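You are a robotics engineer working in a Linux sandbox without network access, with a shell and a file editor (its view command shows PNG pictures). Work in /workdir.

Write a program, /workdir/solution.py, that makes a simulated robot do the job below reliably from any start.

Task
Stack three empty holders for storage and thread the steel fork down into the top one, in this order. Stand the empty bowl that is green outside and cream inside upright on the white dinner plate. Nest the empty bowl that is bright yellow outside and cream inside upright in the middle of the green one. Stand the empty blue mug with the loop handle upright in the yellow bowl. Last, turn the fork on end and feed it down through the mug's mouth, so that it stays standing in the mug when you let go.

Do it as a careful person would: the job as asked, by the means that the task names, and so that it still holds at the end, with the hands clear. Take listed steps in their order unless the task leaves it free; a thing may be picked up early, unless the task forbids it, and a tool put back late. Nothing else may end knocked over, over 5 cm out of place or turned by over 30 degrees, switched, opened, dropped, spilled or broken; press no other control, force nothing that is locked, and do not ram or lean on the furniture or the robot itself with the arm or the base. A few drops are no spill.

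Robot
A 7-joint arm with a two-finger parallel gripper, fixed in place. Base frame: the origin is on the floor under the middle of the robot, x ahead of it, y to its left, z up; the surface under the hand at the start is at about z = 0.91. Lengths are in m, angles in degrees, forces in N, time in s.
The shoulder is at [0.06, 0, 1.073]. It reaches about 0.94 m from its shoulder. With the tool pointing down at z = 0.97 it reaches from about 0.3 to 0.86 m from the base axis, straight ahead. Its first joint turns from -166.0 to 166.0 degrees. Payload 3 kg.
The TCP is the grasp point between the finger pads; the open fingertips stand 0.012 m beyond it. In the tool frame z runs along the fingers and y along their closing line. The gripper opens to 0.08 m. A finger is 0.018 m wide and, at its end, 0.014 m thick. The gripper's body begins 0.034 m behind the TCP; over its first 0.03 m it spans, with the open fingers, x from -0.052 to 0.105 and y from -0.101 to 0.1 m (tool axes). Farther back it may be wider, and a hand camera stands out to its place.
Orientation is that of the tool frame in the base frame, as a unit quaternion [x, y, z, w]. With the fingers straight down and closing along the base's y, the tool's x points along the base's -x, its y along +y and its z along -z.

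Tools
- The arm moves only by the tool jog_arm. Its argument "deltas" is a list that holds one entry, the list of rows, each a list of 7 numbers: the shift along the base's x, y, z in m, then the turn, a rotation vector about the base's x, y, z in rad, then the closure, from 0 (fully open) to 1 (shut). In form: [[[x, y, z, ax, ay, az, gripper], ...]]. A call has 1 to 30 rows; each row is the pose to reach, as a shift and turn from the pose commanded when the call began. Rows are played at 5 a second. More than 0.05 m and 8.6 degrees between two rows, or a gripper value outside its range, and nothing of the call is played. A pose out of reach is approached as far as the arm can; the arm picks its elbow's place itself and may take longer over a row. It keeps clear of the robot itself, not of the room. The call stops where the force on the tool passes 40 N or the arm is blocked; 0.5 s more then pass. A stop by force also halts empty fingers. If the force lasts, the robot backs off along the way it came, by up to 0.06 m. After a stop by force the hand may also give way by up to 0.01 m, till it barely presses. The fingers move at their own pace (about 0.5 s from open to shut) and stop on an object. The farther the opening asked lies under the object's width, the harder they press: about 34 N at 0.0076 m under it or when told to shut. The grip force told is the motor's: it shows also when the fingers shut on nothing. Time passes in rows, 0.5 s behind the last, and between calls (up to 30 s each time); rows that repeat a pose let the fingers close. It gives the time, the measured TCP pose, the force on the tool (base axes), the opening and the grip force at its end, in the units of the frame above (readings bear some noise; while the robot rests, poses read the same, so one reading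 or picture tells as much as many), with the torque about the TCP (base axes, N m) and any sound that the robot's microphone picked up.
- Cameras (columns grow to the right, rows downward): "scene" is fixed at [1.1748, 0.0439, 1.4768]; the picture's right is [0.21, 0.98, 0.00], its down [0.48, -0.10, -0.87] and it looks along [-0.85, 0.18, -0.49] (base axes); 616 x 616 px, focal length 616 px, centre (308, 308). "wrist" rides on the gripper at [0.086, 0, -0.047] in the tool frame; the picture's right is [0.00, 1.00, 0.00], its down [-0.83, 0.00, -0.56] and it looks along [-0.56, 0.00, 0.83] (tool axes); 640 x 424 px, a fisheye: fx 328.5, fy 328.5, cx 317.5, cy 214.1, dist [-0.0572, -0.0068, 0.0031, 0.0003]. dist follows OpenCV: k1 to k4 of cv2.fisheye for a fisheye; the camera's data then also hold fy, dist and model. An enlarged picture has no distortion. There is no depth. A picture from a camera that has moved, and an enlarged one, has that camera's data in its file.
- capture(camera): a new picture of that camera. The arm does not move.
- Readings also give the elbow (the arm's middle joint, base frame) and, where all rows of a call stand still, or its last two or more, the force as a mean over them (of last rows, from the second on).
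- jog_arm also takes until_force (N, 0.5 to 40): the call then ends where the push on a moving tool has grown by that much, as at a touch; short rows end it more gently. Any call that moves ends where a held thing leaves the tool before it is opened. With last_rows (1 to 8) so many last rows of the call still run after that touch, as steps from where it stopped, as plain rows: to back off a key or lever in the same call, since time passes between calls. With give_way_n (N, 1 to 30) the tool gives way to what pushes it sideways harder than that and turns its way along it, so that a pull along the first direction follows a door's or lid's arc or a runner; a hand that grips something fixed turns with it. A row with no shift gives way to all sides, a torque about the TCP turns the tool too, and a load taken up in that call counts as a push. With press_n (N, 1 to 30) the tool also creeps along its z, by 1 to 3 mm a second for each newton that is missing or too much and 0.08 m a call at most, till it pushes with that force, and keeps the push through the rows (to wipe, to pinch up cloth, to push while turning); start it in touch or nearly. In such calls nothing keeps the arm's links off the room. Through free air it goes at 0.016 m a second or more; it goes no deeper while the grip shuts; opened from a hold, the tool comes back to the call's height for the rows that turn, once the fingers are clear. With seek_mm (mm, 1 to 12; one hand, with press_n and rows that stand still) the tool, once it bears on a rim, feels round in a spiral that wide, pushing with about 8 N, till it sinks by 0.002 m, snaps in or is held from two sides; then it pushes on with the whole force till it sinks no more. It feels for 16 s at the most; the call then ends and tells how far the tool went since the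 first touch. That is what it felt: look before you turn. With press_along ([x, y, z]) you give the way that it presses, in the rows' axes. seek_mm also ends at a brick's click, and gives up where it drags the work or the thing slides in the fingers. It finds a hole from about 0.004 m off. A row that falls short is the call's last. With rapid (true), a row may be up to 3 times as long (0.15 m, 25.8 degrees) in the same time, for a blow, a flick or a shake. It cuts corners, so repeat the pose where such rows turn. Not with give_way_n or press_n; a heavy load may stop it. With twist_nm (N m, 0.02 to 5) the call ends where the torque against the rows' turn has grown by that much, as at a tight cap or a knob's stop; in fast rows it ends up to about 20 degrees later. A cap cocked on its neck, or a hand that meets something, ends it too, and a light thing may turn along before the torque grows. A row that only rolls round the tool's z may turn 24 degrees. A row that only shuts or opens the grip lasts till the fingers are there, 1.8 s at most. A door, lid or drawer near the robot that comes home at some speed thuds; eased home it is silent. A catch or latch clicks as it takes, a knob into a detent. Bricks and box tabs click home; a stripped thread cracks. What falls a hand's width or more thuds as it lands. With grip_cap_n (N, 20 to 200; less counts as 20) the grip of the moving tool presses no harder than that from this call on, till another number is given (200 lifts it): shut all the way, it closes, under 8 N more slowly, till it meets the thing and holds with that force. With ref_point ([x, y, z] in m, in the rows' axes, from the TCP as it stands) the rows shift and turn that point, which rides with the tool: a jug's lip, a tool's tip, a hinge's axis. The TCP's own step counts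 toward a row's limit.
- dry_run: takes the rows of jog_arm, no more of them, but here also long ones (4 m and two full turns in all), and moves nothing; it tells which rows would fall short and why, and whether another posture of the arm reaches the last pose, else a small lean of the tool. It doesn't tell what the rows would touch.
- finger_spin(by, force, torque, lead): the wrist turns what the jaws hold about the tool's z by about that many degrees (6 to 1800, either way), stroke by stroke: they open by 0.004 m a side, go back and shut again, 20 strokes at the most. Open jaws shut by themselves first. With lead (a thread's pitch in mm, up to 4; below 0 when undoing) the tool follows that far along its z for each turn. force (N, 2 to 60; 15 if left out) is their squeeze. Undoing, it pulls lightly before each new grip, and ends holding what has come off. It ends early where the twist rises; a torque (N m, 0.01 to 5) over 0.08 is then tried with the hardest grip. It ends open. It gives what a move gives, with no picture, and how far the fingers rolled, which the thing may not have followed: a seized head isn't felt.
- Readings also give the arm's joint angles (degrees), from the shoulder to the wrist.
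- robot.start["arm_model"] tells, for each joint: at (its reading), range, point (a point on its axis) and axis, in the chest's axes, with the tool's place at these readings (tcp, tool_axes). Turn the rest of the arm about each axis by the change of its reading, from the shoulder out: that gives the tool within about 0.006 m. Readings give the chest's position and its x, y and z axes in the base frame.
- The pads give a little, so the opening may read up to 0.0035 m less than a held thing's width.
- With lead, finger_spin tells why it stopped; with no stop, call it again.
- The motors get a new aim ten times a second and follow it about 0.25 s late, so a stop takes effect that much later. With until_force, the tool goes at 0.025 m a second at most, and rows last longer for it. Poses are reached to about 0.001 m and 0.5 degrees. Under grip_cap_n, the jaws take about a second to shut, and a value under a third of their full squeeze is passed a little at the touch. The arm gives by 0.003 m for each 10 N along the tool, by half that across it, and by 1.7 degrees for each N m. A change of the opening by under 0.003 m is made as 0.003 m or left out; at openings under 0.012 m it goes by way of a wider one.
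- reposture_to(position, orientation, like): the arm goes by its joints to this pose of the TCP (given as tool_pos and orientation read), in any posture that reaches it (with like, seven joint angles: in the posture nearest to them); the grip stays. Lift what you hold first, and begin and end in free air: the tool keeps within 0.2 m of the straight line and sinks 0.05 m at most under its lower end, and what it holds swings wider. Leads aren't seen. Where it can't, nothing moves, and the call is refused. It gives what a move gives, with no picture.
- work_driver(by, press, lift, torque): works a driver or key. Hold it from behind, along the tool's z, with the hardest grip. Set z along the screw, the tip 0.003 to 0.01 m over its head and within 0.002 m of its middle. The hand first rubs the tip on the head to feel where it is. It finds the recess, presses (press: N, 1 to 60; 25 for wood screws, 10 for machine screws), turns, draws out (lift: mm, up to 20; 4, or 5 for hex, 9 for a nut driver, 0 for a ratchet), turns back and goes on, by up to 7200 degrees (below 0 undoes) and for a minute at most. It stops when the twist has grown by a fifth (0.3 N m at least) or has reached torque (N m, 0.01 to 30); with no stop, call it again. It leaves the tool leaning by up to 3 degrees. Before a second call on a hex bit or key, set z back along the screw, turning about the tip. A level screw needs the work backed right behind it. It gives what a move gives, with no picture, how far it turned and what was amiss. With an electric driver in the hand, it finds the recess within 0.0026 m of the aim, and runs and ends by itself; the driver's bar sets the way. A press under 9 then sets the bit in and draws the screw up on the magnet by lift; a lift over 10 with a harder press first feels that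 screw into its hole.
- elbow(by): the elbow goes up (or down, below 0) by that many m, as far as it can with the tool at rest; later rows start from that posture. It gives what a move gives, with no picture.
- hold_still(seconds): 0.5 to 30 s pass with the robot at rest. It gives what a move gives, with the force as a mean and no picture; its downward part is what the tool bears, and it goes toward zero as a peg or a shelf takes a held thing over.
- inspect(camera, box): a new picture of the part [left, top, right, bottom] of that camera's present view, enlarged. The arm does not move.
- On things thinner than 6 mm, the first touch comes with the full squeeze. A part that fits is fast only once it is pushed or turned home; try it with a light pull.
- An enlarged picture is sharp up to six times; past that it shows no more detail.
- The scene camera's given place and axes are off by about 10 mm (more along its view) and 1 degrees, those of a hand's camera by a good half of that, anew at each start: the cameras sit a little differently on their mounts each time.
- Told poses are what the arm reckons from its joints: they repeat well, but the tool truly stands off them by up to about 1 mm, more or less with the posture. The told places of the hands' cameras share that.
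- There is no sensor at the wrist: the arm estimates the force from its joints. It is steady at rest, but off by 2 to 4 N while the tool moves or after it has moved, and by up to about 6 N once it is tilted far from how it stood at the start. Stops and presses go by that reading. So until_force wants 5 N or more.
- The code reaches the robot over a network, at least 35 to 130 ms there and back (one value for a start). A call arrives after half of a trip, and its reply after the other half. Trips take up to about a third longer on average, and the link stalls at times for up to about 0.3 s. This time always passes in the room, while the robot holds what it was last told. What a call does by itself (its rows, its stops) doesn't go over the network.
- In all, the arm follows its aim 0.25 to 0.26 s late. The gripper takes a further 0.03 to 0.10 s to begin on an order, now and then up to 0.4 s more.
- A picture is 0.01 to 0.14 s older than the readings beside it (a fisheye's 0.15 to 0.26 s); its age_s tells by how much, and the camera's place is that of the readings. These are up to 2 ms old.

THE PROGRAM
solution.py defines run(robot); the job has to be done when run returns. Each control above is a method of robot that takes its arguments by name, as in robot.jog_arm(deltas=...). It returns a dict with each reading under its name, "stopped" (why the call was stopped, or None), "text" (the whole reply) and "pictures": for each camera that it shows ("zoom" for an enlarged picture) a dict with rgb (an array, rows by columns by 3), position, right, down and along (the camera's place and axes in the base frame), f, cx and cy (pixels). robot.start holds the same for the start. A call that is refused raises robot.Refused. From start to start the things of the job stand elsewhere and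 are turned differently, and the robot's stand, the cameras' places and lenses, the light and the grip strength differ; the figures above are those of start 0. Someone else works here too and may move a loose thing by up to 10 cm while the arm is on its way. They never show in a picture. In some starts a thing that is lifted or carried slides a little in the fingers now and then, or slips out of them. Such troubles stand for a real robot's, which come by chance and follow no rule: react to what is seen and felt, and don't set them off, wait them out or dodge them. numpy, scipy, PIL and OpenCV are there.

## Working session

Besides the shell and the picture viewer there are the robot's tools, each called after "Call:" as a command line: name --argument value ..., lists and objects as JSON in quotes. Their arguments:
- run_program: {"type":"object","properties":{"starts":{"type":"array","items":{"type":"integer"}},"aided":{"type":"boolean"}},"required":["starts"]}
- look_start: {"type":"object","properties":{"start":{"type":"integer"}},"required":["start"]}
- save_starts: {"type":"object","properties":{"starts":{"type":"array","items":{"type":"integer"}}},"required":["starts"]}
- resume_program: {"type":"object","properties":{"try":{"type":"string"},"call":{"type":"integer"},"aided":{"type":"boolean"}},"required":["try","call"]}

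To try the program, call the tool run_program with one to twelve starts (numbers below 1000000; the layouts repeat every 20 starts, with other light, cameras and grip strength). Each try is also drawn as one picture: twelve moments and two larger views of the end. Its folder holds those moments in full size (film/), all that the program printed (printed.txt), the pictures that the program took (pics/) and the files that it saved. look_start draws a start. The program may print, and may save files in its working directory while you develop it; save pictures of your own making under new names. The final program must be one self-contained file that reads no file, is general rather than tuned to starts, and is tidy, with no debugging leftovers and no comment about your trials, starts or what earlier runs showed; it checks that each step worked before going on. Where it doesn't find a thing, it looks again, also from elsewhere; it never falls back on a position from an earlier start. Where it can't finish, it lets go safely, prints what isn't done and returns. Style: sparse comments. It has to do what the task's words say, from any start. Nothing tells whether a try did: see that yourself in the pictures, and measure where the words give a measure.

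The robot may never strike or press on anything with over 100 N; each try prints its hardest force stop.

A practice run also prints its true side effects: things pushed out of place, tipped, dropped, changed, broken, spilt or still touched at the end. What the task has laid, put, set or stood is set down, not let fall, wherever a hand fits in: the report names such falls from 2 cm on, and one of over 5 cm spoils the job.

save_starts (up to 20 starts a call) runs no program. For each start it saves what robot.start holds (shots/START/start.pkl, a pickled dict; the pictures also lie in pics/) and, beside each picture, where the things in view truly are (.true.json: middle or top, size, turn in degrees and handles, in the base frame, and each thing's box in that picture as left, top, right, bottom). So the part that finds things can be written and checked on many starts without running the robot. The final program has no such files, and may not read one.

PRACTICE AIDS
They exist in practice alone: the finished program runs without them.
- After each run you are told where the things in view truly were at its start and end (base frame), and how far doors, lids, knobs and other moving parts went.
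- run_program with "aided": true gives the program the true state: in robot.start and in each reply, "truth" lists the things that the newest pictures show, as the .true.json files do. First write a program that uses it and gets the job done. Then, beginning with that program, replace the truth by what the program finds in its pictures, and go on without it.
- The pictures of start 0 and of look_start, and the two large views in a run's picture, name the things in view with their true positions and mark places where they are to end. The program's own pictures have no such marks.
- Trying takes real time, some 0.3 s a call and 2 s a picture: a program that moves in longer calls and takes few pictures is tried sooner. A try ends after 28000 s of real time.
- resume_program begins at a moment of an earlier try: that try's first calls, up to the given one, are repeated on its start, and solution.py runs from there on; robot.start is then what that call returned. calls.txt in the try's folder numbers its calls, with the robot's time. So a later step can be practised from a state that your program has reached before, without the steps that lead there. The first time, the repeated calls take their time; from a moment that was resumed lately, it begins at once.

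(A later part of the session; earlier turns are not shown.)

```bash
cd /workdir && ls -la . dev runs | head -100 && cat dev/p0_head.py dev/p1_view.py
```

```text
.:
total 36
drwxr-xr-x  7 agent agent 4096 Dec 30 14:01 .
drwxr-xr-x 22 root  root  4096 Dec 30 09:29 ..
drwxr-xr-x  2 agent agent 4096 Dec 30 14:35 dev
drwxr-xr-x  2 agent agent 4096 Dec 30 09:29 pics
drwxr-xr-x 19 agent agent 4096 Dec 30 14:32 runs
drwxr-xr-x 62 agent agent 4096 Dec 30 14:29 shots
-rw-r--r--  1 agent agent 4666 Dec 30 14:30 solution.py
drwxr-xr-x  3 agent agent 4096 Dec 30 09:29 start0

dev:
total 88
drwxr-xr-x 2 agent agent 4096 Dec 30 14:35 .
drwxr-xr-x 7 agent agent 4096 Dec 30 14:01 ..
-rw-r--r-- 1 agent agent 3268 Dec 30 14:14 base.py
-rw-r--r-- 1 agent agent 1398 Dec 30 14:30 c1.py
-rw-r--r-- 1 agent agent 1707 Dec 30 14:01 e1.py
-rw-r--r-- 1 agent agent 2439 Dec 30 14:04 e2.py
-rw-r--r-- 1 agent agent 2755 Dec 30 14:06 e3.py
-rw-r--r-- 1 agent agent 3133 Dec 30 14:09 e4.py
-rw-r--r-- 1 agent agent 1762 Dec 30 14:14 e5.py
-rw-r--r-- 1 agent agent  928 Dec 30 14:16 e6.py
-rw-r--r-- 1 agent agent 1188 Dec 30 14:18 e7.py
-rw-r--r-- 1 agent agent 1334 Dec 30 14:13 kin.py
-rw-r--r-- 1 agent agent  578 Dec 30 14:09 mont.py
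-rw-r--r-- 1 agent agent  762 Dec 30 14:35 mounts.pkl
-rw-r--r-- 1 agent agent 1964 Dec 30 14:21 p0_head.py
-rw-r--r-- 1 agent agent 5729 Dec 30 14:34 p1_view.py
-rw-r--r-- 1 agent agent 6594 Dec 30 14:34 p2_rim.py
-rw-r--r-- 1 agent agent  409 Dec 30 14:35 t1.py
-rw-r--r-- 1 agent agent 1676 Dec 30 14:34 t2.py
-rw-r--r-- 1 agent agent  596 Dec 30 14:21 tutil.py

runs:
total 76
drwxr-xr-x 19 agent agent 4096 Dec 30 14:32 .
drwxr-xr-x  7 agent agent 4096 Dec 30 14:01 ..
drwxr-xr-x  4 agent agent 4096 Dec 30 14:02 002_start0
drwxr-xr-x  4 agent agent 4096 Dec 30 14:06 003_start0
drwxr-xr-x  4 agent agent 4096 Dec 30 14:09 004_start0
drwxr-xr-x  4 agent agent 4096 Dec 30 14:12 005_start0
drwxr-xr-x  4 agent agent 4096 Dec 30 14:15 006_start0
drwxr-xr-x  4 agent agent 4096 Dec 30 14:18 007_start0
drwxr-xr-x  4 agent agent 4096 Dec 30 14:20 008_start0
drwxr-xr-x  4 agent agent 4096 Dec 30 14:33 011_start0
drwxr-xr-x  4 agent agent 4096 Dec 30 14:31 011_start1
drwxr-xr-x  4 agent agent 4096 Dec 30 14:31 011_start2
drwxr-xr-x  4 agent agent 4096 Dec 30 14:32 011_start3
drwxr-xr-x  4 agent agent 4096 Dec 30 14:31 011_start4
drwxr-xr-x  4 agent agent 4096 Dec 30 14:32 011_start5
drwxr-xr-x  4 agent agent 4096 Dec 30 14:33 011_start6
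drwxr-xr-x  4 agent agent 4096 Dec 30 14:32 011_start7
drwxr-xr-x  4 agent agent 4096 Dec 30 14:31 011_start8
drwxr-xr-x  4 agent agent 4096 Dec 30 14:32 011_start9
"""Stack two bowls and a mug on the plate, then stand the fork in the mug.

Poses are [x, y, z, yaw, pitch, roll]; yaw is not wrapped, as it goes with the last joint.
"""
from collections import namedtuple
from functools import cached_property

import cv2
import numpy as np
from scipy.optimize import least_squares
from scipy.spatial.transform import Rotation

UP = np.array([0.0, 0.0, 1.0])
COUNTER = 0.91

# profile: (radius, depth under the rim) down the outside; seam: radius at which the colour begins
Shape = namedtuple("Shape", "profile seam seat lean bite wall")
BOWL = Shape(((0.075, 0), (0.0715, 0.013), (0.066, 0.026), (0.058, 0.038), (0.046, 0.051), (0.031, 0.068)),
             0.0730, 0.025, 19.0, 0.003, 0.0725)
MUG = Shape(((0.039, 0), (0.039, 0.02), (0.039, 0.04), (0.039, 0.065), (0.039, 0.095)),
            0.0375, 0.010, 0.0, 0.008, 0.0368)
PLATE = Shape(((0.135, 0), (0.075, 0.025)), 0.1345, 0.006, 0.0, 0.0, 0.0)
SHAPES = {"plate": PLATE, "green": BOWL, "yellow": BOWL, "mug": MUG}


class Trouble(Exception):
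    """A step did not work, but may be tried again."""


def heading(degrees):
    a = np.radians(degrees)
    return np.stack([np.cos(a), np.sin(a), np.zeros_like(a)], -1)


def bearing(p):
    return np.degrees(np.arctan2(p[..., 1], p[..., 0]))


def unit(v):
    return v / (np.linalg.norm(v, axis=-1, keepdims=True) + 1e-12)


def apart(a, b):
    return float(np.hypot(*(a - b)[:2]))


def ramp(x, low, high):
    return np.clip((x - low) / (high - low), 0, 1)


def height(name):
    return SHAPES[name].profile[-1][1]


def grid(centre, half, step, z):
    d = np.arange(-half, half + step / 2, step)
    x, y = np.meshgrid(centre[0] + d, centre[1] + d, indexing="ij")
    return np.stack([x, y, np.full_like(x, z)], -1).reshape(-1, 3)


def circle(centre, normal, radius, angles):
    flat = heading(angles)
    tipped = flat - np.outer(flat @ normal, normal + UP) / (1 + normal[2])
    return centre + radius * tipped


class View:
    """A picture, with its camera's model and the colour maps drawn from it."""

    def __init__(self, picture, mount=None):
        self.rgb = np.asarray(picture["rgb"])
        self.focal = np.array([picture["f"], picture.get("fy", picture["f"])])
        self.middle = np.array([picture["cx"], picture["cy"]])
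        self.lens = picture["dist"] if picture.get("model") == "fisheye" else None
        axes = np.column_stack([picture["right"], picture["down"], picture["along"]])
        self.told = np.array(picture["position"], float), Rotation.from_matrix(axes).as_matrix()
        self.correct(np.zeros(6) if mount is None else mount)

    def correct(self, mount):
        position, axes = self.told
        self.position = position + axes @ mount[:3]
        self.axes = axes @ Rotation.from_rotvec(mount[3:]).as_matrix()

    def pixels(self, points):
        d = (points - self.position) @ self.axes
        if self.lens is None:
            scale = 1 / np.maximum(d[..., 2], 1e-4)
        else:
            r = np.hypot(d[..., 0], d[..., 1]) + 1e-12
            t = np.minimum(np.arctan2(r, d[..., 2]), 1.5)
            scale = t * np.polyval([*self.lens[::-1], 1], t * t) / r
        return d[..., :2] * scale[..., None] * self.focal + self.middle

    @staticmethod
    def read(image, pixels):
        flat = np.clip(pixels, -9, 9000).reshape(-1, 2).astype(np.float32)
        count = len(flat)
        flat = np.pad(flat, ((0, -count % 1024), (0, 0))).reshape(-1, 1024, 2)
        values = cv2.remap(image, flat, None, cv2.INTER_LINEAR, borderMode=cv2.BORDER_CONSTANT)
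        return values.reshape(-1)[:count].reshape(pixels.shape[:-1])

    def sample(self, image, points):
        """Values of a map at points in space, and whether each is in sight."""
        pixels = self.pixels(points)
        return self.read(image, pixels), self.read(self.sight, pixels) > 0.99

    @cached_property
    def sight(self):
        mask = np.ones(self.rgb.shape[:2], np.uint8)
        if self.lens is not None:
            black = (cv2.blur(self.rgb, (5, 5)).max(2) < 14).astype(np.uint8)
            labels = cv2.connectedComponents(black)[1]
            corners = labels[[0, 0, -1, -1], [0, -1, 0, -1]]
            mask[np.isin(labels, corners[corners > 0])] = 0
        return cv2.erode(mask, np.ones((11, 11)), borderValue=1).astype(np.float32)

    @cached_property
    def balanced(self):
        """Colours scaled so that the common grey of the picture is 1."""
        rgb = self.rgb.astype(np.float32) + 1
        top, low = rgb.max(2), rgb.min(2)
        grey = (top - low < 0.25 * top) & (top > 70) & (top < 250)
        pool = rgb[grey] if grey.sum() > 2000 else rgb.reshape(-1, 3)
        return rgb / (np.median(pool / pool.mean(1, keepdims=True), 0) * np.median(pool.mean(1)))

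    @cached_property
    def light(self):
        return np.log(self.balanced.mean(2) + 0.05)

    @cached_property
    def chroma(self):
        r, g, b = cv2.split(self.balanced)
        return {"green": g - 0.7 * r - 0.3 * b - np.maximum(b - g, 0),
                "yellow": (r + g) / 2 - b - 2 * np.maximum(g - 1.05 * r, 0) - 2 * np.maximum(r - 1.25 * g, 0),
                "mug": b - (r + g) / 2 - np.maximum(g - b, 0) - 0.5 * np.maximum(g - r, 0)}

    @cached_property
    def tint(self):
        """For each thing, how surely a pixel has its colour."""
        top = self.balanced.max(2) + 0.08
        limits = {"green": (0.12, 0.28), "yellow": (0.30, 0.50), "mug": (0.24, 0.38)}
        return {name: ramp(self.chroma[name] / top, *limits[name]) for name in limits}

    @cached_property
    def rising(self):
        """For each thing, a map that steps up outwards across its rim."""
        top = self.balanced.max(2) + 0.4
        return {"plate": -0.6 * self.light, **{name: c / top for name, c in self.chroma.items()}}

    @cached_property
    def vivid(self):
        smooth = cv2.GaussianBlur(self.balanced, (0, 0), 1.0)
        return (smooth.max(2) - smooth.min(2)) / (smooth.max(2) + 0.08)


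def mean_seen(values, seen, least=0.5):
    return (values * seen).sum(-1) / np.maximum(seen.sum(-1), least * seen.shape[-1])


def vessel_score(view, name, centres):
    """How well a coloured wall with a pale inside fits at each of these rim centres."""
    shape, tint = SHAPES[name], view.tint[name]
    c, radius = centres[:, None], shape.profile[0][0]
    facing = bearing(view.position - centres)[:, None]
    near = heading(facing + np.arange(-60, 61, 20))
    wall, shown = [], []
    for (r0, d0), (r1, d1) in zip(shape.profile[:3], shape.profile[1:4]):
        points = c + near * (r0 + r1) / 2 - UP * (d0 + d1) / 2
        value, seen = view.sample(tint, points)
        outward = unit(near * (d1 - d0) - UP * (r0 - r1))
        wall.append(value)
        shown.append(seen & ((unit(view.position - points) * outward).sum(-1) > 0.05))
    inside = view.sample(tint, c + 0.75 * radius * heading(facing + np.arange(0, 360, 30)))[0]
    beside = view.sample(tint, c + 1.25 * radius * heading(facing + np.arange(90, 271, 30)))[0]
    return mean_seen(np.hstack(wall), np.hstack(shown), 0.3) - 1.5 * inside.mean(1) - beside.mean(1)


def spot(view, name):
    """Roughly where a slanting view shows a coloured vessel, or None."""
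    centres = grid([0, 0], 0.92, 0.01, COUNTER + height(name))
    centres = centres[within_reach(centres) & (view.read(view.sight, view.pixels(centres)) > 0)]
    if not len(centres):
        return None
    scores = vessel_score(view, name, centres)
    return centres[scores.argmax()] if scores.max() > 0.5 else None


def within_reach(points):
    r = np.hypot(points[..., 0], points[..., 1])
    return (r > 0.25) & (r < 0.9) & (np.abs(bearing(points)) < 140)
```

```bash
cd /workdir && cat dev/p2_rim.py dev/base.py dev/kin.py
```

```text
Edges = namedtuple("Edges", "angles pixels normals")
RIM_ANGLES = np.arange(0, 360, 3.0)


def rim_edges(view, name, centre, normal, reach, hidden=None):
    """Edge pixels within reach (m) of a rim's outline, and the share of the rim that is in sight."""
    radius = SHAPES[name].seam
    points = circle(centre, normal, radius, RIM_ANGLES)
    pixels = view.pixels(points)
    along = unit(view.pixels(circle(centre, normal, radius, RIM_ANGLES + 0.5)) - pixels)
    across = along[:, ::-1] * [1, -1]
    across *= np.sign(((view.pixels(points + 0.01 * (points - centre)) - pixels) * across).sum(1))[:, None]
    span = np.maximum(reach * view.focal[0] / np.linalg.norm(points - view.position, axis=1), 2.5)
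    steps = np.arange(-np.ceil(span.max()) - 3, np.ceil(span.max()) + 3.1, 0.5)
    lines = pixels[:, None] + steps[:, None] * across[:, None]
    values = sum(view.read(view.rising[name], lines + k * along[:, None]) for k in range(-2, 3)) / 5
    rise = np.zeros_like(values)
    rise[:, 3:-3] = (values[:, 6:] + values[:, 5:-1] - values[:, 1:-5] - values[:, :-6]) / 2
    if name != "plate":
        rise[:, 6:] *= 1 - view.read(view.tint[name], lines)[:, :-6]
    rise[(np.abs(steps) > span[:, None]) | (view.read(view.sight, lines) < 0.99)] = 0
    seen = view.read(view.sight, pixels) > 0.99
    if hidden is not None:
        seen &= ~hidden(points)
    rows, k = np.arange(len(rise)), rise.argmax(1).clip(1, len(steps) - 2)
    before, peak, after = rise[rows, k - 1], rise[rows, k], rise[rows, k + 1]
    shift = steps[k] + 0.25 * (after - before) / np.maximum(2 * peak - before - after, 1e-6)
    good = seen & (peak > 0.012) & (before > 0) & (after > 0)
    return Edges(RIM_ANGLES[good], (pixels + shift[:, None] * across)[good], across[good]), seen.mean()


def misfit(view, name, centre, normal, edges):
    pixels = view.pixels(circle(centre, normal, SHAPES[name].seam, edges.angles))
    return ((pixels - edges.pixels) * edges.normals).sum(1)


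Rim = namedtuple("Rim", "centre normal support edges")


def fit_rim(view, name, centre, normal=UP, free=False, hidden=None, reaches=(0.014, 0.006, 0.003, 0.0015)):
    """Fit a rim to the picture: sideways only, or with its height and tilt free too."""
    def placed(x):
        if not free:
            return centre + np.r_[x, 0], normal
        return centre + x[:3], unit(normal + np.r_[x[3:], 0] / SHAPES[name].seam)

    x = np.zeros(5 if free else 2)
    for reach in reaches:
        edges, in_sight = rim_edges(view, name, *placed(x), reach, hidden)
        if len(edges.angles) < 15:
            return None
        x = least_squares(lambda x: np.r_[misfit(view, name, *placed(x), edges), 30 * x], x,
                          loss="cauchy", f_scale=max(0.7, 200 * reach), x_scale=0.001).x
    tolerance = max(1.2, 0.0007 * view.focal[0] / np.linalg.norm(centre - view.position))
    close = np.abs(misfit(view, name, *placed(x), edges)) < tolerance
    support = close.sum() / len(RIM_ANGLES) / max(in_sight, 0.4)
    return Rim(*placed(x), support, Edges(*(part[close] for part in edges)))


def ring_peaks(view, name, around, half, hidden=None, count=3):
    """Places in a level square where edges of the thing's colour form a ring of its size."""
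    radius = SHAPES[name].seam
    cell = float(np.clip(1.4 * abs(view.position[2] - around[2]) / view.focal[0], 0.001, 0.0025))
    points = grid(around, half + radius + 0.01, cell, around[2])
    points = points.reshape(2 * [round(len(points) ** 0.5)] + [3])
    flat, seen = view.sample(view.rising[name], points)
    if hidden is not None:
        seen &= ~hidden(points)
    seen = cv2.erode(seen.astype(np.uint8), np.ones((7, 7)))
    flat = cv2.GaussianBlur(flat, (0, 0), 1.2)
    dx, dy = cv2.Sobel(flat, -1, 0, 1) / 8, cv2.Sobel(flat, -1, 1, 0) / 8
    size = np.hypot(dx, dy) + 1e-9
    strength = ramp(size, 0.002, 0.012) * seen
    slack = cv2.getStructuringElement(cv2.MORPH_ELLIPSE, 2 * (2 * round(0.0025 / cell) + 1,))
    m = round(radius / cell) + 1
    inner = points[m:-m, m:-m]
    n, votes, chances = len(inner), 0, 0
    for x, y, _ in heading(np.arange(0, 360, 7.5)):
        i, j = m + round(x * radius / cell), m + round(y * radius / cell)
        part = np.s_[i:i + n, j:j + n]
        votes += cv2.dilate(strength[part] * ramp((dx[part] * x + dy[part] * y) / size[part], 0.85, 0.96), slack)
        chances += seen[part]
    score = cv2.GaussianBlur((votes / np.maximum(chances, 28) * within_reach(inner)).astype(np.float32), (0, 0), 1.5)
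    peaks = []
    while len(peaks) < count and score.max() > 0.25:
        peaks.append(inner[np.unravel_index(score.argmax(), score.shape)])
        score[np.linalg.norm(inner - peaks[-1], axis=2) < 0.015] = 0
    return peaks


def looks_right(view, name, rim):
    """A pale inside, and for a vessel some of its colour on the rim."""
    radius = SHAPES[name].seam
    vivid, seen = view.sample(view.vivid, circle(rim.centre, rim.normal, 0.85 * radius, RIM_ANGLES))
    if not seen.any() or np.percentile(vivid[seen], 35) > 0.22:
        return False
    if name == "plate":
        return True
    lines = rim.edges.pixels[:, None] + np.arange(0, 4.0)[:, None] * rim.edges.normals[:, None]
    return len(lines) > 0 and np.percentile(view.read(view.tint[name], lines).max(1), 90) > 0.4


def find_rim(view, name, around, half, hidden=None):
    """The upright rim of a thing, level with the given point and near it, or None."""
    fits = [fit_rim(view, name, peak, hidden=hidden, reaches=(0.006, 0.003, 0.0015))
            for peak in ring_peaks(view, name, around, half, hidden)]
    fits = [rim for rim in fits if rim and rim.support > 0.5 and looks_right(view, name, rim)]
    return max(fits, key=lambda rim: rim.support * len(rim.edges.angles), default=None)


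def calibrate(sightings):
    """The hand camera's error on its mount, from rims that it saw from several sides."""
    names = sorted({name for _, name, _ in sightings})
    start = np.array([np.median([rim.centre for _, n, rim in sightings if n == name], 0) for name in names])

    def errors(x):
        centres = dict(zip(names, start + np.pad(x[6:].reshape(-1, 2), ((0, 0), (0, 1)))))
        for view in {view for view, _, _ in sightings}:
            view.correct(x[:6])
        parts = [misfit(view, name, centres[name], UP, rim.edges) for view, name, rim in sightings]
        return np.concatenate(parts + [x[:3] / 0.006, x[3:6] / 0.012])

    x = np.zeros(6 + 2 * len(names))
    for scale in (3.0, 0.7):
        x = least_squares(errors, x, loss="cauchy", f_scale=scale, x_scale=0.001).x
    return x[:6]


import numpy as np, cv2, pickle, time
from scipy.spatial.transform import Rotation as Rot
UP = np.array([0.0, 0.0, 1.0])
def turn(pose):
    y, p, r = np.radians(pose[3:6])
    cy, sy, cp, sp, cr, sr = np.cos(y), np.sin(y), np.cos(p), np.sin(p), np.cos(r), np.sin(r)
    return (np.array([[-cy, -sy, 0], [-sy, cy, 0], [0, 0, -1.0]])
            @ np.array([[cp, 0, sp], [0, 1, 0], [-sp, 0, cp]]) @ np.array([[1, 0, 0], [0, cr, -sr], [0, sr, cr]]))
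def heading(deg):
    return np.array([np.cos(np.radians(deg)), np.sin(np.radians(deg)), 0.0])
def bearing(p):
    return float(np.degrees(np.arctan2(p[1], p[0])))
def shifted(pose, d):
    return np.r_[pose[:3] + d, pose[3:]]
def between(a, b, step=0.04, swing=7.5):
    ra, rb = np.hypot(*a[:2]), np.hypot(*b[:2]); aa, ab = bearing(a), bearing(b)
    length = np.linalg.norm([np.radians(ab - aa) * max(ra, rb), rb - ra, b[2] - a[2]])
    n = int(max(1, np.ceil(length / step), np.ceil(np.linalg.norm(b[3:] - a[3:]) * 1.1 / swing)))
    out = []
    for t in np.arange(1, n + 1) / n:
        p = a + (b - a) * t
        p[:2] = (ra + (rb - ra) * t) * heading(aa + (ab - aa) * t)[:2]
        out.append(p)
    return out
class Arm:
    def __init__(s, robot):
        s.r = robot; s.last = robot.start; s.g = 0.0
        q = s.last['joint angles']
        x = s.R[:, 0]; yaw = bearing(-x); want = q[0] + q[2] - q[6]
        s.pose = np.r_[s.p, yaw + 360 * round((want - yaw) / 360), 0, 0]
    @property
    def p(s): return np.array(s.last['tool_pos'], float)
    @property
    def R(s): return Rot.from_quat(s.last['orientation']).as_matrix()
    def move(s, pose, g=None, step=0.04, swing=7.5, **kw):
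        if g is not None: s.g = g
        pose = np.array(pose, float)
        path = between(np.r_[s.p, s.pose[3:]], pose, step, swing)
        for i in range(0, len(path), 20):
            rows = [[*(p[:3] - s.p), *Rot.from_matrix(turn(p) @ s.R.T).as_rotvec(), s.g] for p in path[i:i + 20]]
            s.last = s.r.jog_arm(deltas=[[[float(x) for x in r] for r in rows]], **kw)
            if s.last['stopped']: break
        s.pose = np.r_[s.p, pose[3:]]
        return s.last
    def grip(s, g, n=4, **kw):
        s.g = g
        s.last = s.r.jog_arm(deltas=[[[0, 0, 0, 0, 0, 0, g]] * n], **kw)
        return s.last
    def say(s, tag):
        l = s.last
        print(tag, 't', l['t'], l['tool_pos'], 'F', l['contact_force'], 'M', l['moment'], 'w', l['gripper_width'], l['gripper_force'], 'q', l['joint angles'], 'stop', (l['stopped'] or '')[:70])
def save(name, o):
    pickle.dump(o, open(name + '.pkl', 'wb'))
def tr(a, names, tag=''):
    r = a.r.capture(camera='scene'); a.scene = r['pictures']['scene']
    out = []
    for t in r['truth']:
        if t['name'] in names:
            print('   ', tag, t['name'], t['centre'], 'yaw', t['yaw'], 'tilt', t['tilt'], t['foot_top_z'], t.get('handles'))
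            out.append(t)
    return out
def zoom(a, p, half=70):
    c = a.scene; d = np.array(p) - c['position']
    u = c['cx'] + c['f'] * (d @ c['right']) / (d @ c['along']); v = c['cy'] + c['f'] * (d @ c['down']) / (d @ c['along'])
    u = np.clip(u, half, 616 - half); v = np.clip(v, half, 616 - half)
    a.r.inspect(camera='scene', box=[int(u - half), int(v - half), int(u + half), int(v + half)])
import numpy as np, pickle, re, sys
from scipy.spatial.transform import Rotation as Rot
d=pickle.load(open('shots/0/start.pkl','rb')); m=d['arm_model']
at=np.radians(m['at']); P=np.array(m['point'])+d['chest position']; A=np.array(m['axis']); A/=np.linalg.norm(A,axis=1)[:,None]
tcp=np.array(m['tcp'])+d['chest position']; R0=np.array(m['tool_axes']).T
def fk(q):
    R=np.eye(3); t=np.zeros(3); ax=[];pt=[]
    for i in range(7):
        a=R@A[i]; p=R@P[i]+t; ax.append(a); pt.append(p)
        S=Rot.from_rotvec(a*(q[i]-at[i])).as_matrix()
        R=S@R; t=S@(t-p)+p
    p=R@tcp+t; ax=np.array(ax); pt=np.array(pt)
    return p,R@R0,np.r_[np.cross(ax,p-pt).T,ax.T]
rows=[]
for f in ['runs/003_start0/printed.txt']:
    for l in open(f):
        k=re.match(r'(\w+) t [\d.]+ (\[.*?\]).* q (\[.*?\])',l)
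        if k: rows.append((k[1],np.array(eval(k[2])),np.radians(eval(k[3]))))
for (n0,p0,q0),(n1,p1,q1) in zip(rows,rows[1:]):
    pa,Ra,_=fk(q0); pb,Rb,_=fk(q1)
    if np.linalg.norm(pa-pb)<0.04: continue
    q=q0.copy(); w=Rot.from_matrix(Rb@Ra.T).as_rotvec()
    for k in range(1,41):
        p,R,J=fk(q)
        e=np.r_[pa+(pb-pa)*k/40-p,(Rot.from_rotvec(w*k/40)*Rot.from_matrix(Ra@R.T)).as_rotvec()]
        q+=np.linalg.pinv(J)@e
    print(n1,np.round((pb-p1)*1000,1),np.round(np.degrees(q1),1),np.round(np.degrees(q-q1),1))
```

```bash
cd /workdir && cat dev/c1.py dev/tutil.py dev/t2.py dev/mont.py; cat dev/e7.py; cat dev/e3.py; nproc; free -g
```

```text
def run(robot):
    a = Arm(robot); out = []
    T = robot.start['truth']
    g, pl, ye, mug, fork = [np.array(t['centre']) for t in T[:5]]
    mug = mug - 0.0187 * heading(T[3]['yaw'])
    def shot(tag):
        a.move(a.pose)
        r = robot.capture(camera='wrist')
        out.append(dict(tag=tag, pic=r['pictures']['wrist'], truth=r['truth'], p=a.p, R=a.R, w=a.last['gripper_width']))
    def vantage(aim, yaw, back, high):
        return np.r_[(aim - (back - 0.086) * heading(yaw))[:2], 0.91 + high - 0.047, yaw, 0, 0]
    bs = [bearing(p) for p in (g, ye, mug)]
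    for b, k in zip(np.linspace(min(bs) + 5, max(bs) + 5, 4), (45, -45, 45, -45)):
        a.move(vantage(0.62 * heading(b), b + k, 0.19, 0.40)); shot('survey')
    a.move(vantage(fork, bearing(fork), 0.12, 0.28)); shot('fork')
    yaw = T[4]['yaw'] + 180; b = bearing(fork); yaw = (yaw - b + 110) % 360 + b - 110
    if yaw - b > 200: yaw -= 180
    a.move(np.r_[(fork - 0.05 * heading(T[4]['yaw']))[:2], 1.08, yaw, 20, 0], g=0.55); shot('fork')
    for c, rim, rad, lean, name in ((mug, 1.005, 0.037, 0, 'mug'), (g, 0.978, 0.0725, 19, 'green'), (ye, 0.978, 0.0725, 19, 'yellow')):
        yaw = bearing(c) + (30 if name != 'yellow' else -20); side = 1 if name == 'yellow' else -1
        p = np.r_[(c + side * rad * heading(yaw + 90))[:2], rim + 0.12, yaw, 0, side * lean]
        a.move(p); shot(name)
    save('shots', out)
import json, pickle, numpy as np
def load(*parts):
    g = {}
    src = ''.join(open(f'/workdir/dev/{p}.py').read() for p in parts)
    exec(compile(src, 'parts', 'exec'), g); return g
def truth0(s):
    T = json.load(open(f'/workdir/shots/{s % 20}/pics/000_scene.true.json'))['things']
    o = {}
    for n, t in zip(['green', 'plate', 'yellow', 'mug', 'fork'], T):
        c = np.array(t['centre']); c[2] = t['foot_top_z'][1]
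        if n == 'mug':
            a = np.radians(t['yaw']); c[:2] -= 0.0187 * np.array([np.cos(a), np.sin(a)])
        o[n] = c; o[n + '_yaw'] = t['yaw']
    return o
import sys, time, glob; sys.path.insert(0, 'dev')
from tutil import *
globals().update(load('p0_head', 'p1_view', 'p2_rim'))
def mask_fingers(v):
    v.sight[275:] = 0
mounts = {}
for f in sorted(glob.glob('runs/011_*/shots.pkl')):
    s = int(f.split('start')[1].split('/')[0]); S = pickle.load(open(f, 'rb')); T = truth0(s)
    t0 = time.time(); views = [View(x['pic']) for x in S]
    for v in views: mask_fingers(v)
    mount = np.zeros(6); print('start', s)
    sight = []
    for v in views[:4]:
        out = ''
        for n in SHAPES:
            r = find_rim(v, n, np.r_[(v.position + 0.4 * v.axes[:, 2])[:2], COUNTER + height(n)], 0.45)
            if r is None: out += f'| {n} none '; continue
            out += f'| {n} sup {r.support:.2f} n {len(r.edges.angles)} e {apart(r.centre, T[n]) * 1000:5.1f} '
            sight.append((v, n, r))
        print('  ', out)
    mount = calibrate(sight)
    for v in views: v.correct(mount)
    sight = [(v, n, fit_rim(v, n, r.centre)) for v, n, r in sight]
    mount = calibrate([x for x in sight if x[2]]); mounts[s] = mount
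    print('   mount', np.round(mount[:3] * 1000, 1), np.round(np.degrees(mount[3:]), 2), round(time.time() - t0, 1))
    out = ''
    for v, x in zip(views[6:], S[6:]):
        v.correct(mount); n = x['tag']
        r = find_rim(v, n, T[n], 0.13)
        if r is None: out += f'| {n} none'; continue
        r5 = fit_rim(v, n, r.centre, free=True)
        out += f'| {n} sup {r.support:.2f} e {apart(r.centre, T[n]) * 1000:.1f} free dz {(r5.centre - T[n])[2] * 1000:.1f} tilt {np.degrees(np.arccos(r5.normal[2])):.1f}'
    print('   close', out)
pickle.dump(mounts, open('dev/mounts.pkl', 'wb'))
import sys, glob, os
from PIL import Image, ImageDraw
d = sys.argv[1]; names = sys.argv[2:]
fs = []
for n in names:
    fs += sorted(glob.glob(f'{d}/{n}'))
cols = 3 if len(fs) > 4 else 2
ims = [Image.open(f).convert('RGB') for f in fs]
h = max(i.size[1] for i in ims); w = max(i.size[0] for i in ims)
im = Image.new('RGB', (w * cols, h * ((len(fs) + cols - 1) // cols)))
for i, (f, m) in enumerate(zip(fs, ims)):
    ImageDraw.Draw(m).text((3, 3), os.path.basename(f), fill=(255, 255, 0))
    im.paste(m, ((i % cols) * w, (i // cols) * h))
im.save('/tmp/a.png'); print(len(fs))
T = 25
def run(robot):
    a = Arm.__new__(Arm); a.r = robot; a.last = robot.start; a.g = 1.0
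    a.pose = np.r_[a.p, 43, T, 0]
    tr(a, ['fork'])
    u = heading(-137)
    tip = a.R.T @ (np.array([0.191, 0.536, 0.91]) + 0.0975 * u + 0.021 * UP - np.array([0.2303, 0.5723, 0.9261]))
    m = np.array([0.528, 0.248, 1.048])
    def at(p, yaw, pitch, roll=0):
        q = np.r_[p, yaw, pitch, roll]
        return shifted(q, -turn(q) @ tip)
    Y = -25; d = heading(Y)
    q = at(m + 0.03 * UP - 0.005 * d, Y, T - 90)
    a.move(q); a.say('over'); tr(a, ['fork'])
    a.move(shifted(q, -0.105 * UP), until_force=8); a.say('in'); tr(a, ['fork'])
    q = at(m - 0.078 * UP + 0.003 * d, Y, T - 90 + 9)
    a.move(q, step=0.005, swing=2); a.say('lean'); tr(a, ['fork', 'mug'])
    a.move(shifted(q, -0.025 * UP), step=0.002, until_force=5); a.say('touch'); tr(a, ['fork', 'mug']); zoom(a, a.p - 0.05 * UP, 90)
    tp = a.p + a.R @ tip; print('tip', tp)
    a.grip(0.8); a.say('open'); tr(a, ['fork', 'mug']); zoom(a, m, 90)
    a.move(shifted(a.pose, -0.08 * a.R[:, 2]), step=0.02); a.say('out'); tr(a, ['fork', 'mug'])
    robot.hold_still(seconds=20); tr(a, ['fork', 'mug']); zoom(a, m, 90)
def tr(a, names, tag=''):
    r = a.r.capture(camera='scene')
    out = []
    for t in r['truth']:
        if t['name'] in names:
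            print('   ', tag, t['name'], t['centre'], 'yaw', t['yaw'], 'tilt', t['tilt'], t['foot_top_z'], t.get('handles'))
            out.append(t)
    return out
def zoom(a, p, half=70):
    c = a.scene; d = np.array(p) - c['position']
    u = c['cx'] + c['f'] * (d @ c['right']) / (d @ c['along']); v = c['cy'] + c['f'] * (d @ c['down']) / (d @ c['along'])
    u = np.clip(u, half, 616 - half); v = np.clip(v, half, 616 - half)
    a.r.inspect(camera='scene', box=[int(u - half), int(v - half), int(u + half), int(v + half)])
def carry(a, c, rim, rad, depth, lean, yaw, side, dst, zlow, yaw2, names, g0=0.55):
    R = tool(yaw, 0, lean * side); y = tool(yaw).apply([0, side, 0])
    z = R.apply([0, 0, 1]); print('tool z', z, 'out', y)
    p = np.array([c[0], c[1], rim]) + rad * y + depth * z
    a.move(p - 0.06 * z + [0, 0, 0.1], R, g=g0)
    a.move(p - 0.06 * z, R); a.say('above'); a.r.capture(camera='wrist')
    a.move(p, R, step=0.02, until_force=10); a.say('down')
    a.grip(1.0); a.say('grip'); tr(a, names)
    a.move(p + [0, 0, 0.12], R, step=0.02); a.say('lift'); tr(a, names); a.r.capture(camera='wrist')
    R2 = tool(yaw2, 0, lean * side); y2 = tool(yaw2).apply([0, side, 0]); z2 = R2.apply([0, 0, 1])
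    q = np.array([dst[0], dst[1], 0]) + rad * y2 + depth * z2; q[2] = p[2] + 0.12
    a.move(q, R2, step=0.025, turn=6); a.say('over'); tr(a, names); a.r.capture(camera='wrist')
    q[2] = p[2] + zlow + 0.025
    a.move(q, R2, step=0.02); a.say('near')
    q[2] -= 0.035
    a.move(q, R2, step=0.003, until_force=6); a.say('touch'); print('rise', a.p[2] - p[2]); tr(a, names); a.r.capture(camera='wrist'); zoom(a, a.p)
    a.grip(0.75); a.say('open'); tr(a, names)
    a.move(a.p - 0.05 * z2, R2, step=0.015); a.say('out')
    a.move(a.p + [0, 0, 0.1], R2); a.say('up'); a.r.capture(camera='wrist')
    return tr(a, names)

def run(robot):
    a = Arm(robot); a.g = 0.5
    a.scene = robot.capture(camera='scene')['pictures']['scene']
    pl = np.array([0.527, 0.25]); mug = np.array([0.2157, 0.371])
    carry(a, mug, 1.005, 0.0368, 0.008, 0, 45, -1, pl, 0.04, 30, ['cereal bowl', 'mug'], 0.6)
    zoom(a, [pl[0], pl[1], 1.0])
    f = np.array([0.191, 0.536]); yaw = -137 + 360
    u = np.array([np.cos(np.radians(yaw)), np.sin(np.radians(yaw)), 0])
    for ps, side in ((133, 0.14), (43, 0.03)):
        R = tool(ps); x = R.apply([1, 0, 0])
        a.move(np.r_[f, 1.15] - (side) * x + 0.086 * 0 * x if side < 0.1 else np.r_[f, 1.0] + 0.05 * x, R, g=0)
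        robot.capture(camera='wrist'); robot.inspect(camera='wrist', box=[120, 20, 520, 420])
        a.move(a.p + [0, 0, 0.1])
    a.say('end')
2
               total        used        free      shared  buff/cache   available
Mem:               3           0           3           0           0           3
Swap:              0           0           0
```

```bash
cd /workdir && python dev/mont.py runs/011_start4/pics '*wrist.png' && python dev/t2.py
```

```text
10
start 0
   | plate sup 0.67 n 80 e   3.3 | green sup 0.76 n 42 e   2.2 | yellow none | mug sup 0.82 n 99 e   2.6 
   | plate none | green none | yellow none | mug none 
   | plate sup 0.62 n 41 e   5.3 | green none | yellow none | mug sup 0.82 n 99 e   1.3 
   | plate sup 0.61 n 47 e  19.6 | green none | yellow none | mug sup 0.53 n 64 e   9.1 
   mount [ 0.5  3.7 -7.3] [ 0.15 -0.78 -0.14] 4.8
   close | mug sup 0.92 e 2.1 free dz 1.6 tilt 0.9| green sup 0.76 e 1.2 free dz -0.3 tilt 0.2| yellow sup 0.82 e 1.4 free dz -0.2 tilt 1.0
start 1
   | plate sup 0.99 n 70 e   6.1 | green none | yellow sup 0.60 n 72 e   5.5 | mug sup 0.99 n 73 e   7.4 
   | plate sup 1.00 n 120 e   4.0 | green sup 0.62 n 75 e   1.8 | yellow none | mug none 
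   | plate sup 0.93 n 78 e   5.0 | green sup 0.53 n 63 e   4.5 | yellow none | mug sup 0.97 n 117 e   4.3 
   | plate sup 1.00 n 56 e   9.2 | green none | yellow none | mug sup 0.93 n 112 e   3.8 
   mount [-2.4  0.7  2. ] [-0.4   0.48 -0.41] 4.7
   close | mug sup 0.72 e 1.7 free dz 2.9 tilt 1.5| green sup 0.67 e 0.7 free dz 0.6 tilt 0.4| yellow sup 0.80 e 0.7 free dz 0.2 tilt 0.7
start 3
   | plate sup 0.77 n 77 e   1.1 | green none | yellow none | mug sup 0.82 n 99 e   2.9 
   | plate none | green sup 0.71 n 49 e   2.9 | yellow sup 0.64 n 44 e   7.2 | mug none 
   | plate sup 0.56 n 48 e   1.7 | green sup 0.67 n 46 e   1.3 | yellow none | mug sup 0.68 n 81 e   2.2 
   | plate sup 0.73 n 64 e   7.7 | green sup 0.55 n 47 e   2.5 | yellow none | mug sup 0.53 n 63 e   5.6 
   mount [ 0.5  3.3 -7.5] [ 0.35 -0.25 -0.13] 4.8
   close | mug sup 0.92 e 2.0 free dz 2.3 tilt 0.9| green sup 0.76 e 1.3 free dz 1.0 tilt 1.2| yellow sup 0.80 e 1.6 free dz -0.5 tilt 0.1
start 4
   | plate none | green none | yellow none | mug sup 0.97 n 116 e  15.5 
   | plate none | green sup 0.78 n 67 e   5.2 | yellow sup 0.89 n 56 e   5.6 | mug none 
   | plate sup 0.73 n 51 e   5.9 | green sup 0.75 n 82 e   4.6 | yellow none | mug sup 0.93 n 112 e   2.7 
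   | plate sup 0.87 n 74 e   9.4 | green sup 1.00 n 62 e   4.3 | yellow none | mug sup 1.00 n 120 e   4.9 
   mount [ 1.3  3.4 10.2] [ 0.22 -0.01 -0.43] 4.7
   close | mug sup 0.53 e 2.1 free dz 3.8 tilt 0.8| green sup 0.77 e 2.1 free dz 3.2 tilt 3.4| yellow sup 0.63 e 2.6 free dz 1.1 tilt 0.6
start 5
   | plate sup 0.60 n 58 e   6.2 | green none | yellow none | mug sup 0.92 n 69 e  17.1 
   | plate none | green none | yellow sup 0.85 n 41 e   8.7 | mug none 
   | plate sup 0.76 n 57 e   2.3 | green none | yellow none | mug sup 0.52 n 62 e   9.0 
   | plate sup 0.87 n 69 e   6.5 | green sup 0.83 n 43 e   4.7 | yellow sup 0.69 n 33 e  18.3 | mug sup 0.52 n 62 e   1.9 
   mount [ 0.4  2.  -7.4] [-0.23  0.24 -0.36] 4.6
   close | mug sup 0.94 e 0.4 free dz 1.6 tilt 0.3| green sup 0.72 e 1.7 free dz 0.9 tilt 0.5| yellow sup 0.78 e 2.2 free dz -0.0 tilt 0.5
start 6
   | plate sup 0.82 n 61 e   4.7 | green sup 0.67 n 32 e  10.4 | yellow none | mug sup 0.84 n 101 e   4.6 
   | plate none | green sup 0.91 n 48 e   2.6 | yellow sup 0.64 n 44 e  15.3 | mug none 
   | plate sup 0.51 n 43 e   8.0 | green none | yellow none | mug sup 0.73 n 88 e   1.5 
   | plate sup 0.89 n 58 e  14.6 | green sup 0.56 n 48 e   6.3 | yellow none | mug sup 0.56 n 67 e  10.1 
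   mount [-4.8  4.8 -7.2] [-0.01 -0.15 -0.14] 4.6
   close | mug sup 0.83 e 2.0 free dz 3.5 tilt 1.9| green sup 0.77 e 0.6 free dz 1.0 tilt 0.9| yellow sup 0.90 e 1.1 free dz -0.5 tilt 0.7
start 7
   | plate sup 0.62 n 54 e  18.0 | green none | yellow none | mug sup 0.82 n 98 e  22.7 
   | plate none | green sup 0.93 n 66 e  17.8 | yellow sup 0.79 n 38 e  15.7 | mug none 
   | plate sup 0.66 n 59 e  18.8 | green sup 0.97 n 61 e  17.5 | yellow none | mug sup 0.98 n 118 e  16.7 
   | plate sup 0.63 n 47 e  13.8 | green sup 0.87 n 71 e  17.9 | yellow none | mug sup 0.90 n 108 e  14.5 
   mount [-5.9 -9.9 -2.9] [ 0.35  0.17 -0.17] 4.8
   close | mug sup 0.78 e 1.0 free dz 1.2 tilt 1.4| green sup 0.76 e 1.1 free dz 0.1 tilt 0.8| yellow sup 0.68 e 2.8 free dz -0.7 tilt 0.5
start 8
   | plate sup 1.00 n 102 e   3.8 | green sup 0.73 n 46 e   3.3 | yellow sup 0.56 n 67 e   4.4 | mug sup 0.85 n 102 e   4.4 
   | plate sup 1.00 n 120 e   7.9 | green none | yellow none | mug none 
   | plate sup 1.00 n 74 e   5.3 | green none | yellow none | mug sup 1.00 n 120 e   3.5 
   | plate sup 0.91 n 74 e   9.6 | green sup 0.53 n 64 e   8.3 | yellow none | mug sup 0.84 n 101 e   9.1 
   mount [2.1 5.  1.6] [-0.01  0.11 -0.46] 4.8
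   close | mug sup 0.88 e 2.0 free dz 2.1 tilt 0.1| green sup 0.75 e 1.6 free dz 0.9 tilt 0.5| yellow sup 0.83 e 3.6 free dz -0.0 tilt 0.5
```

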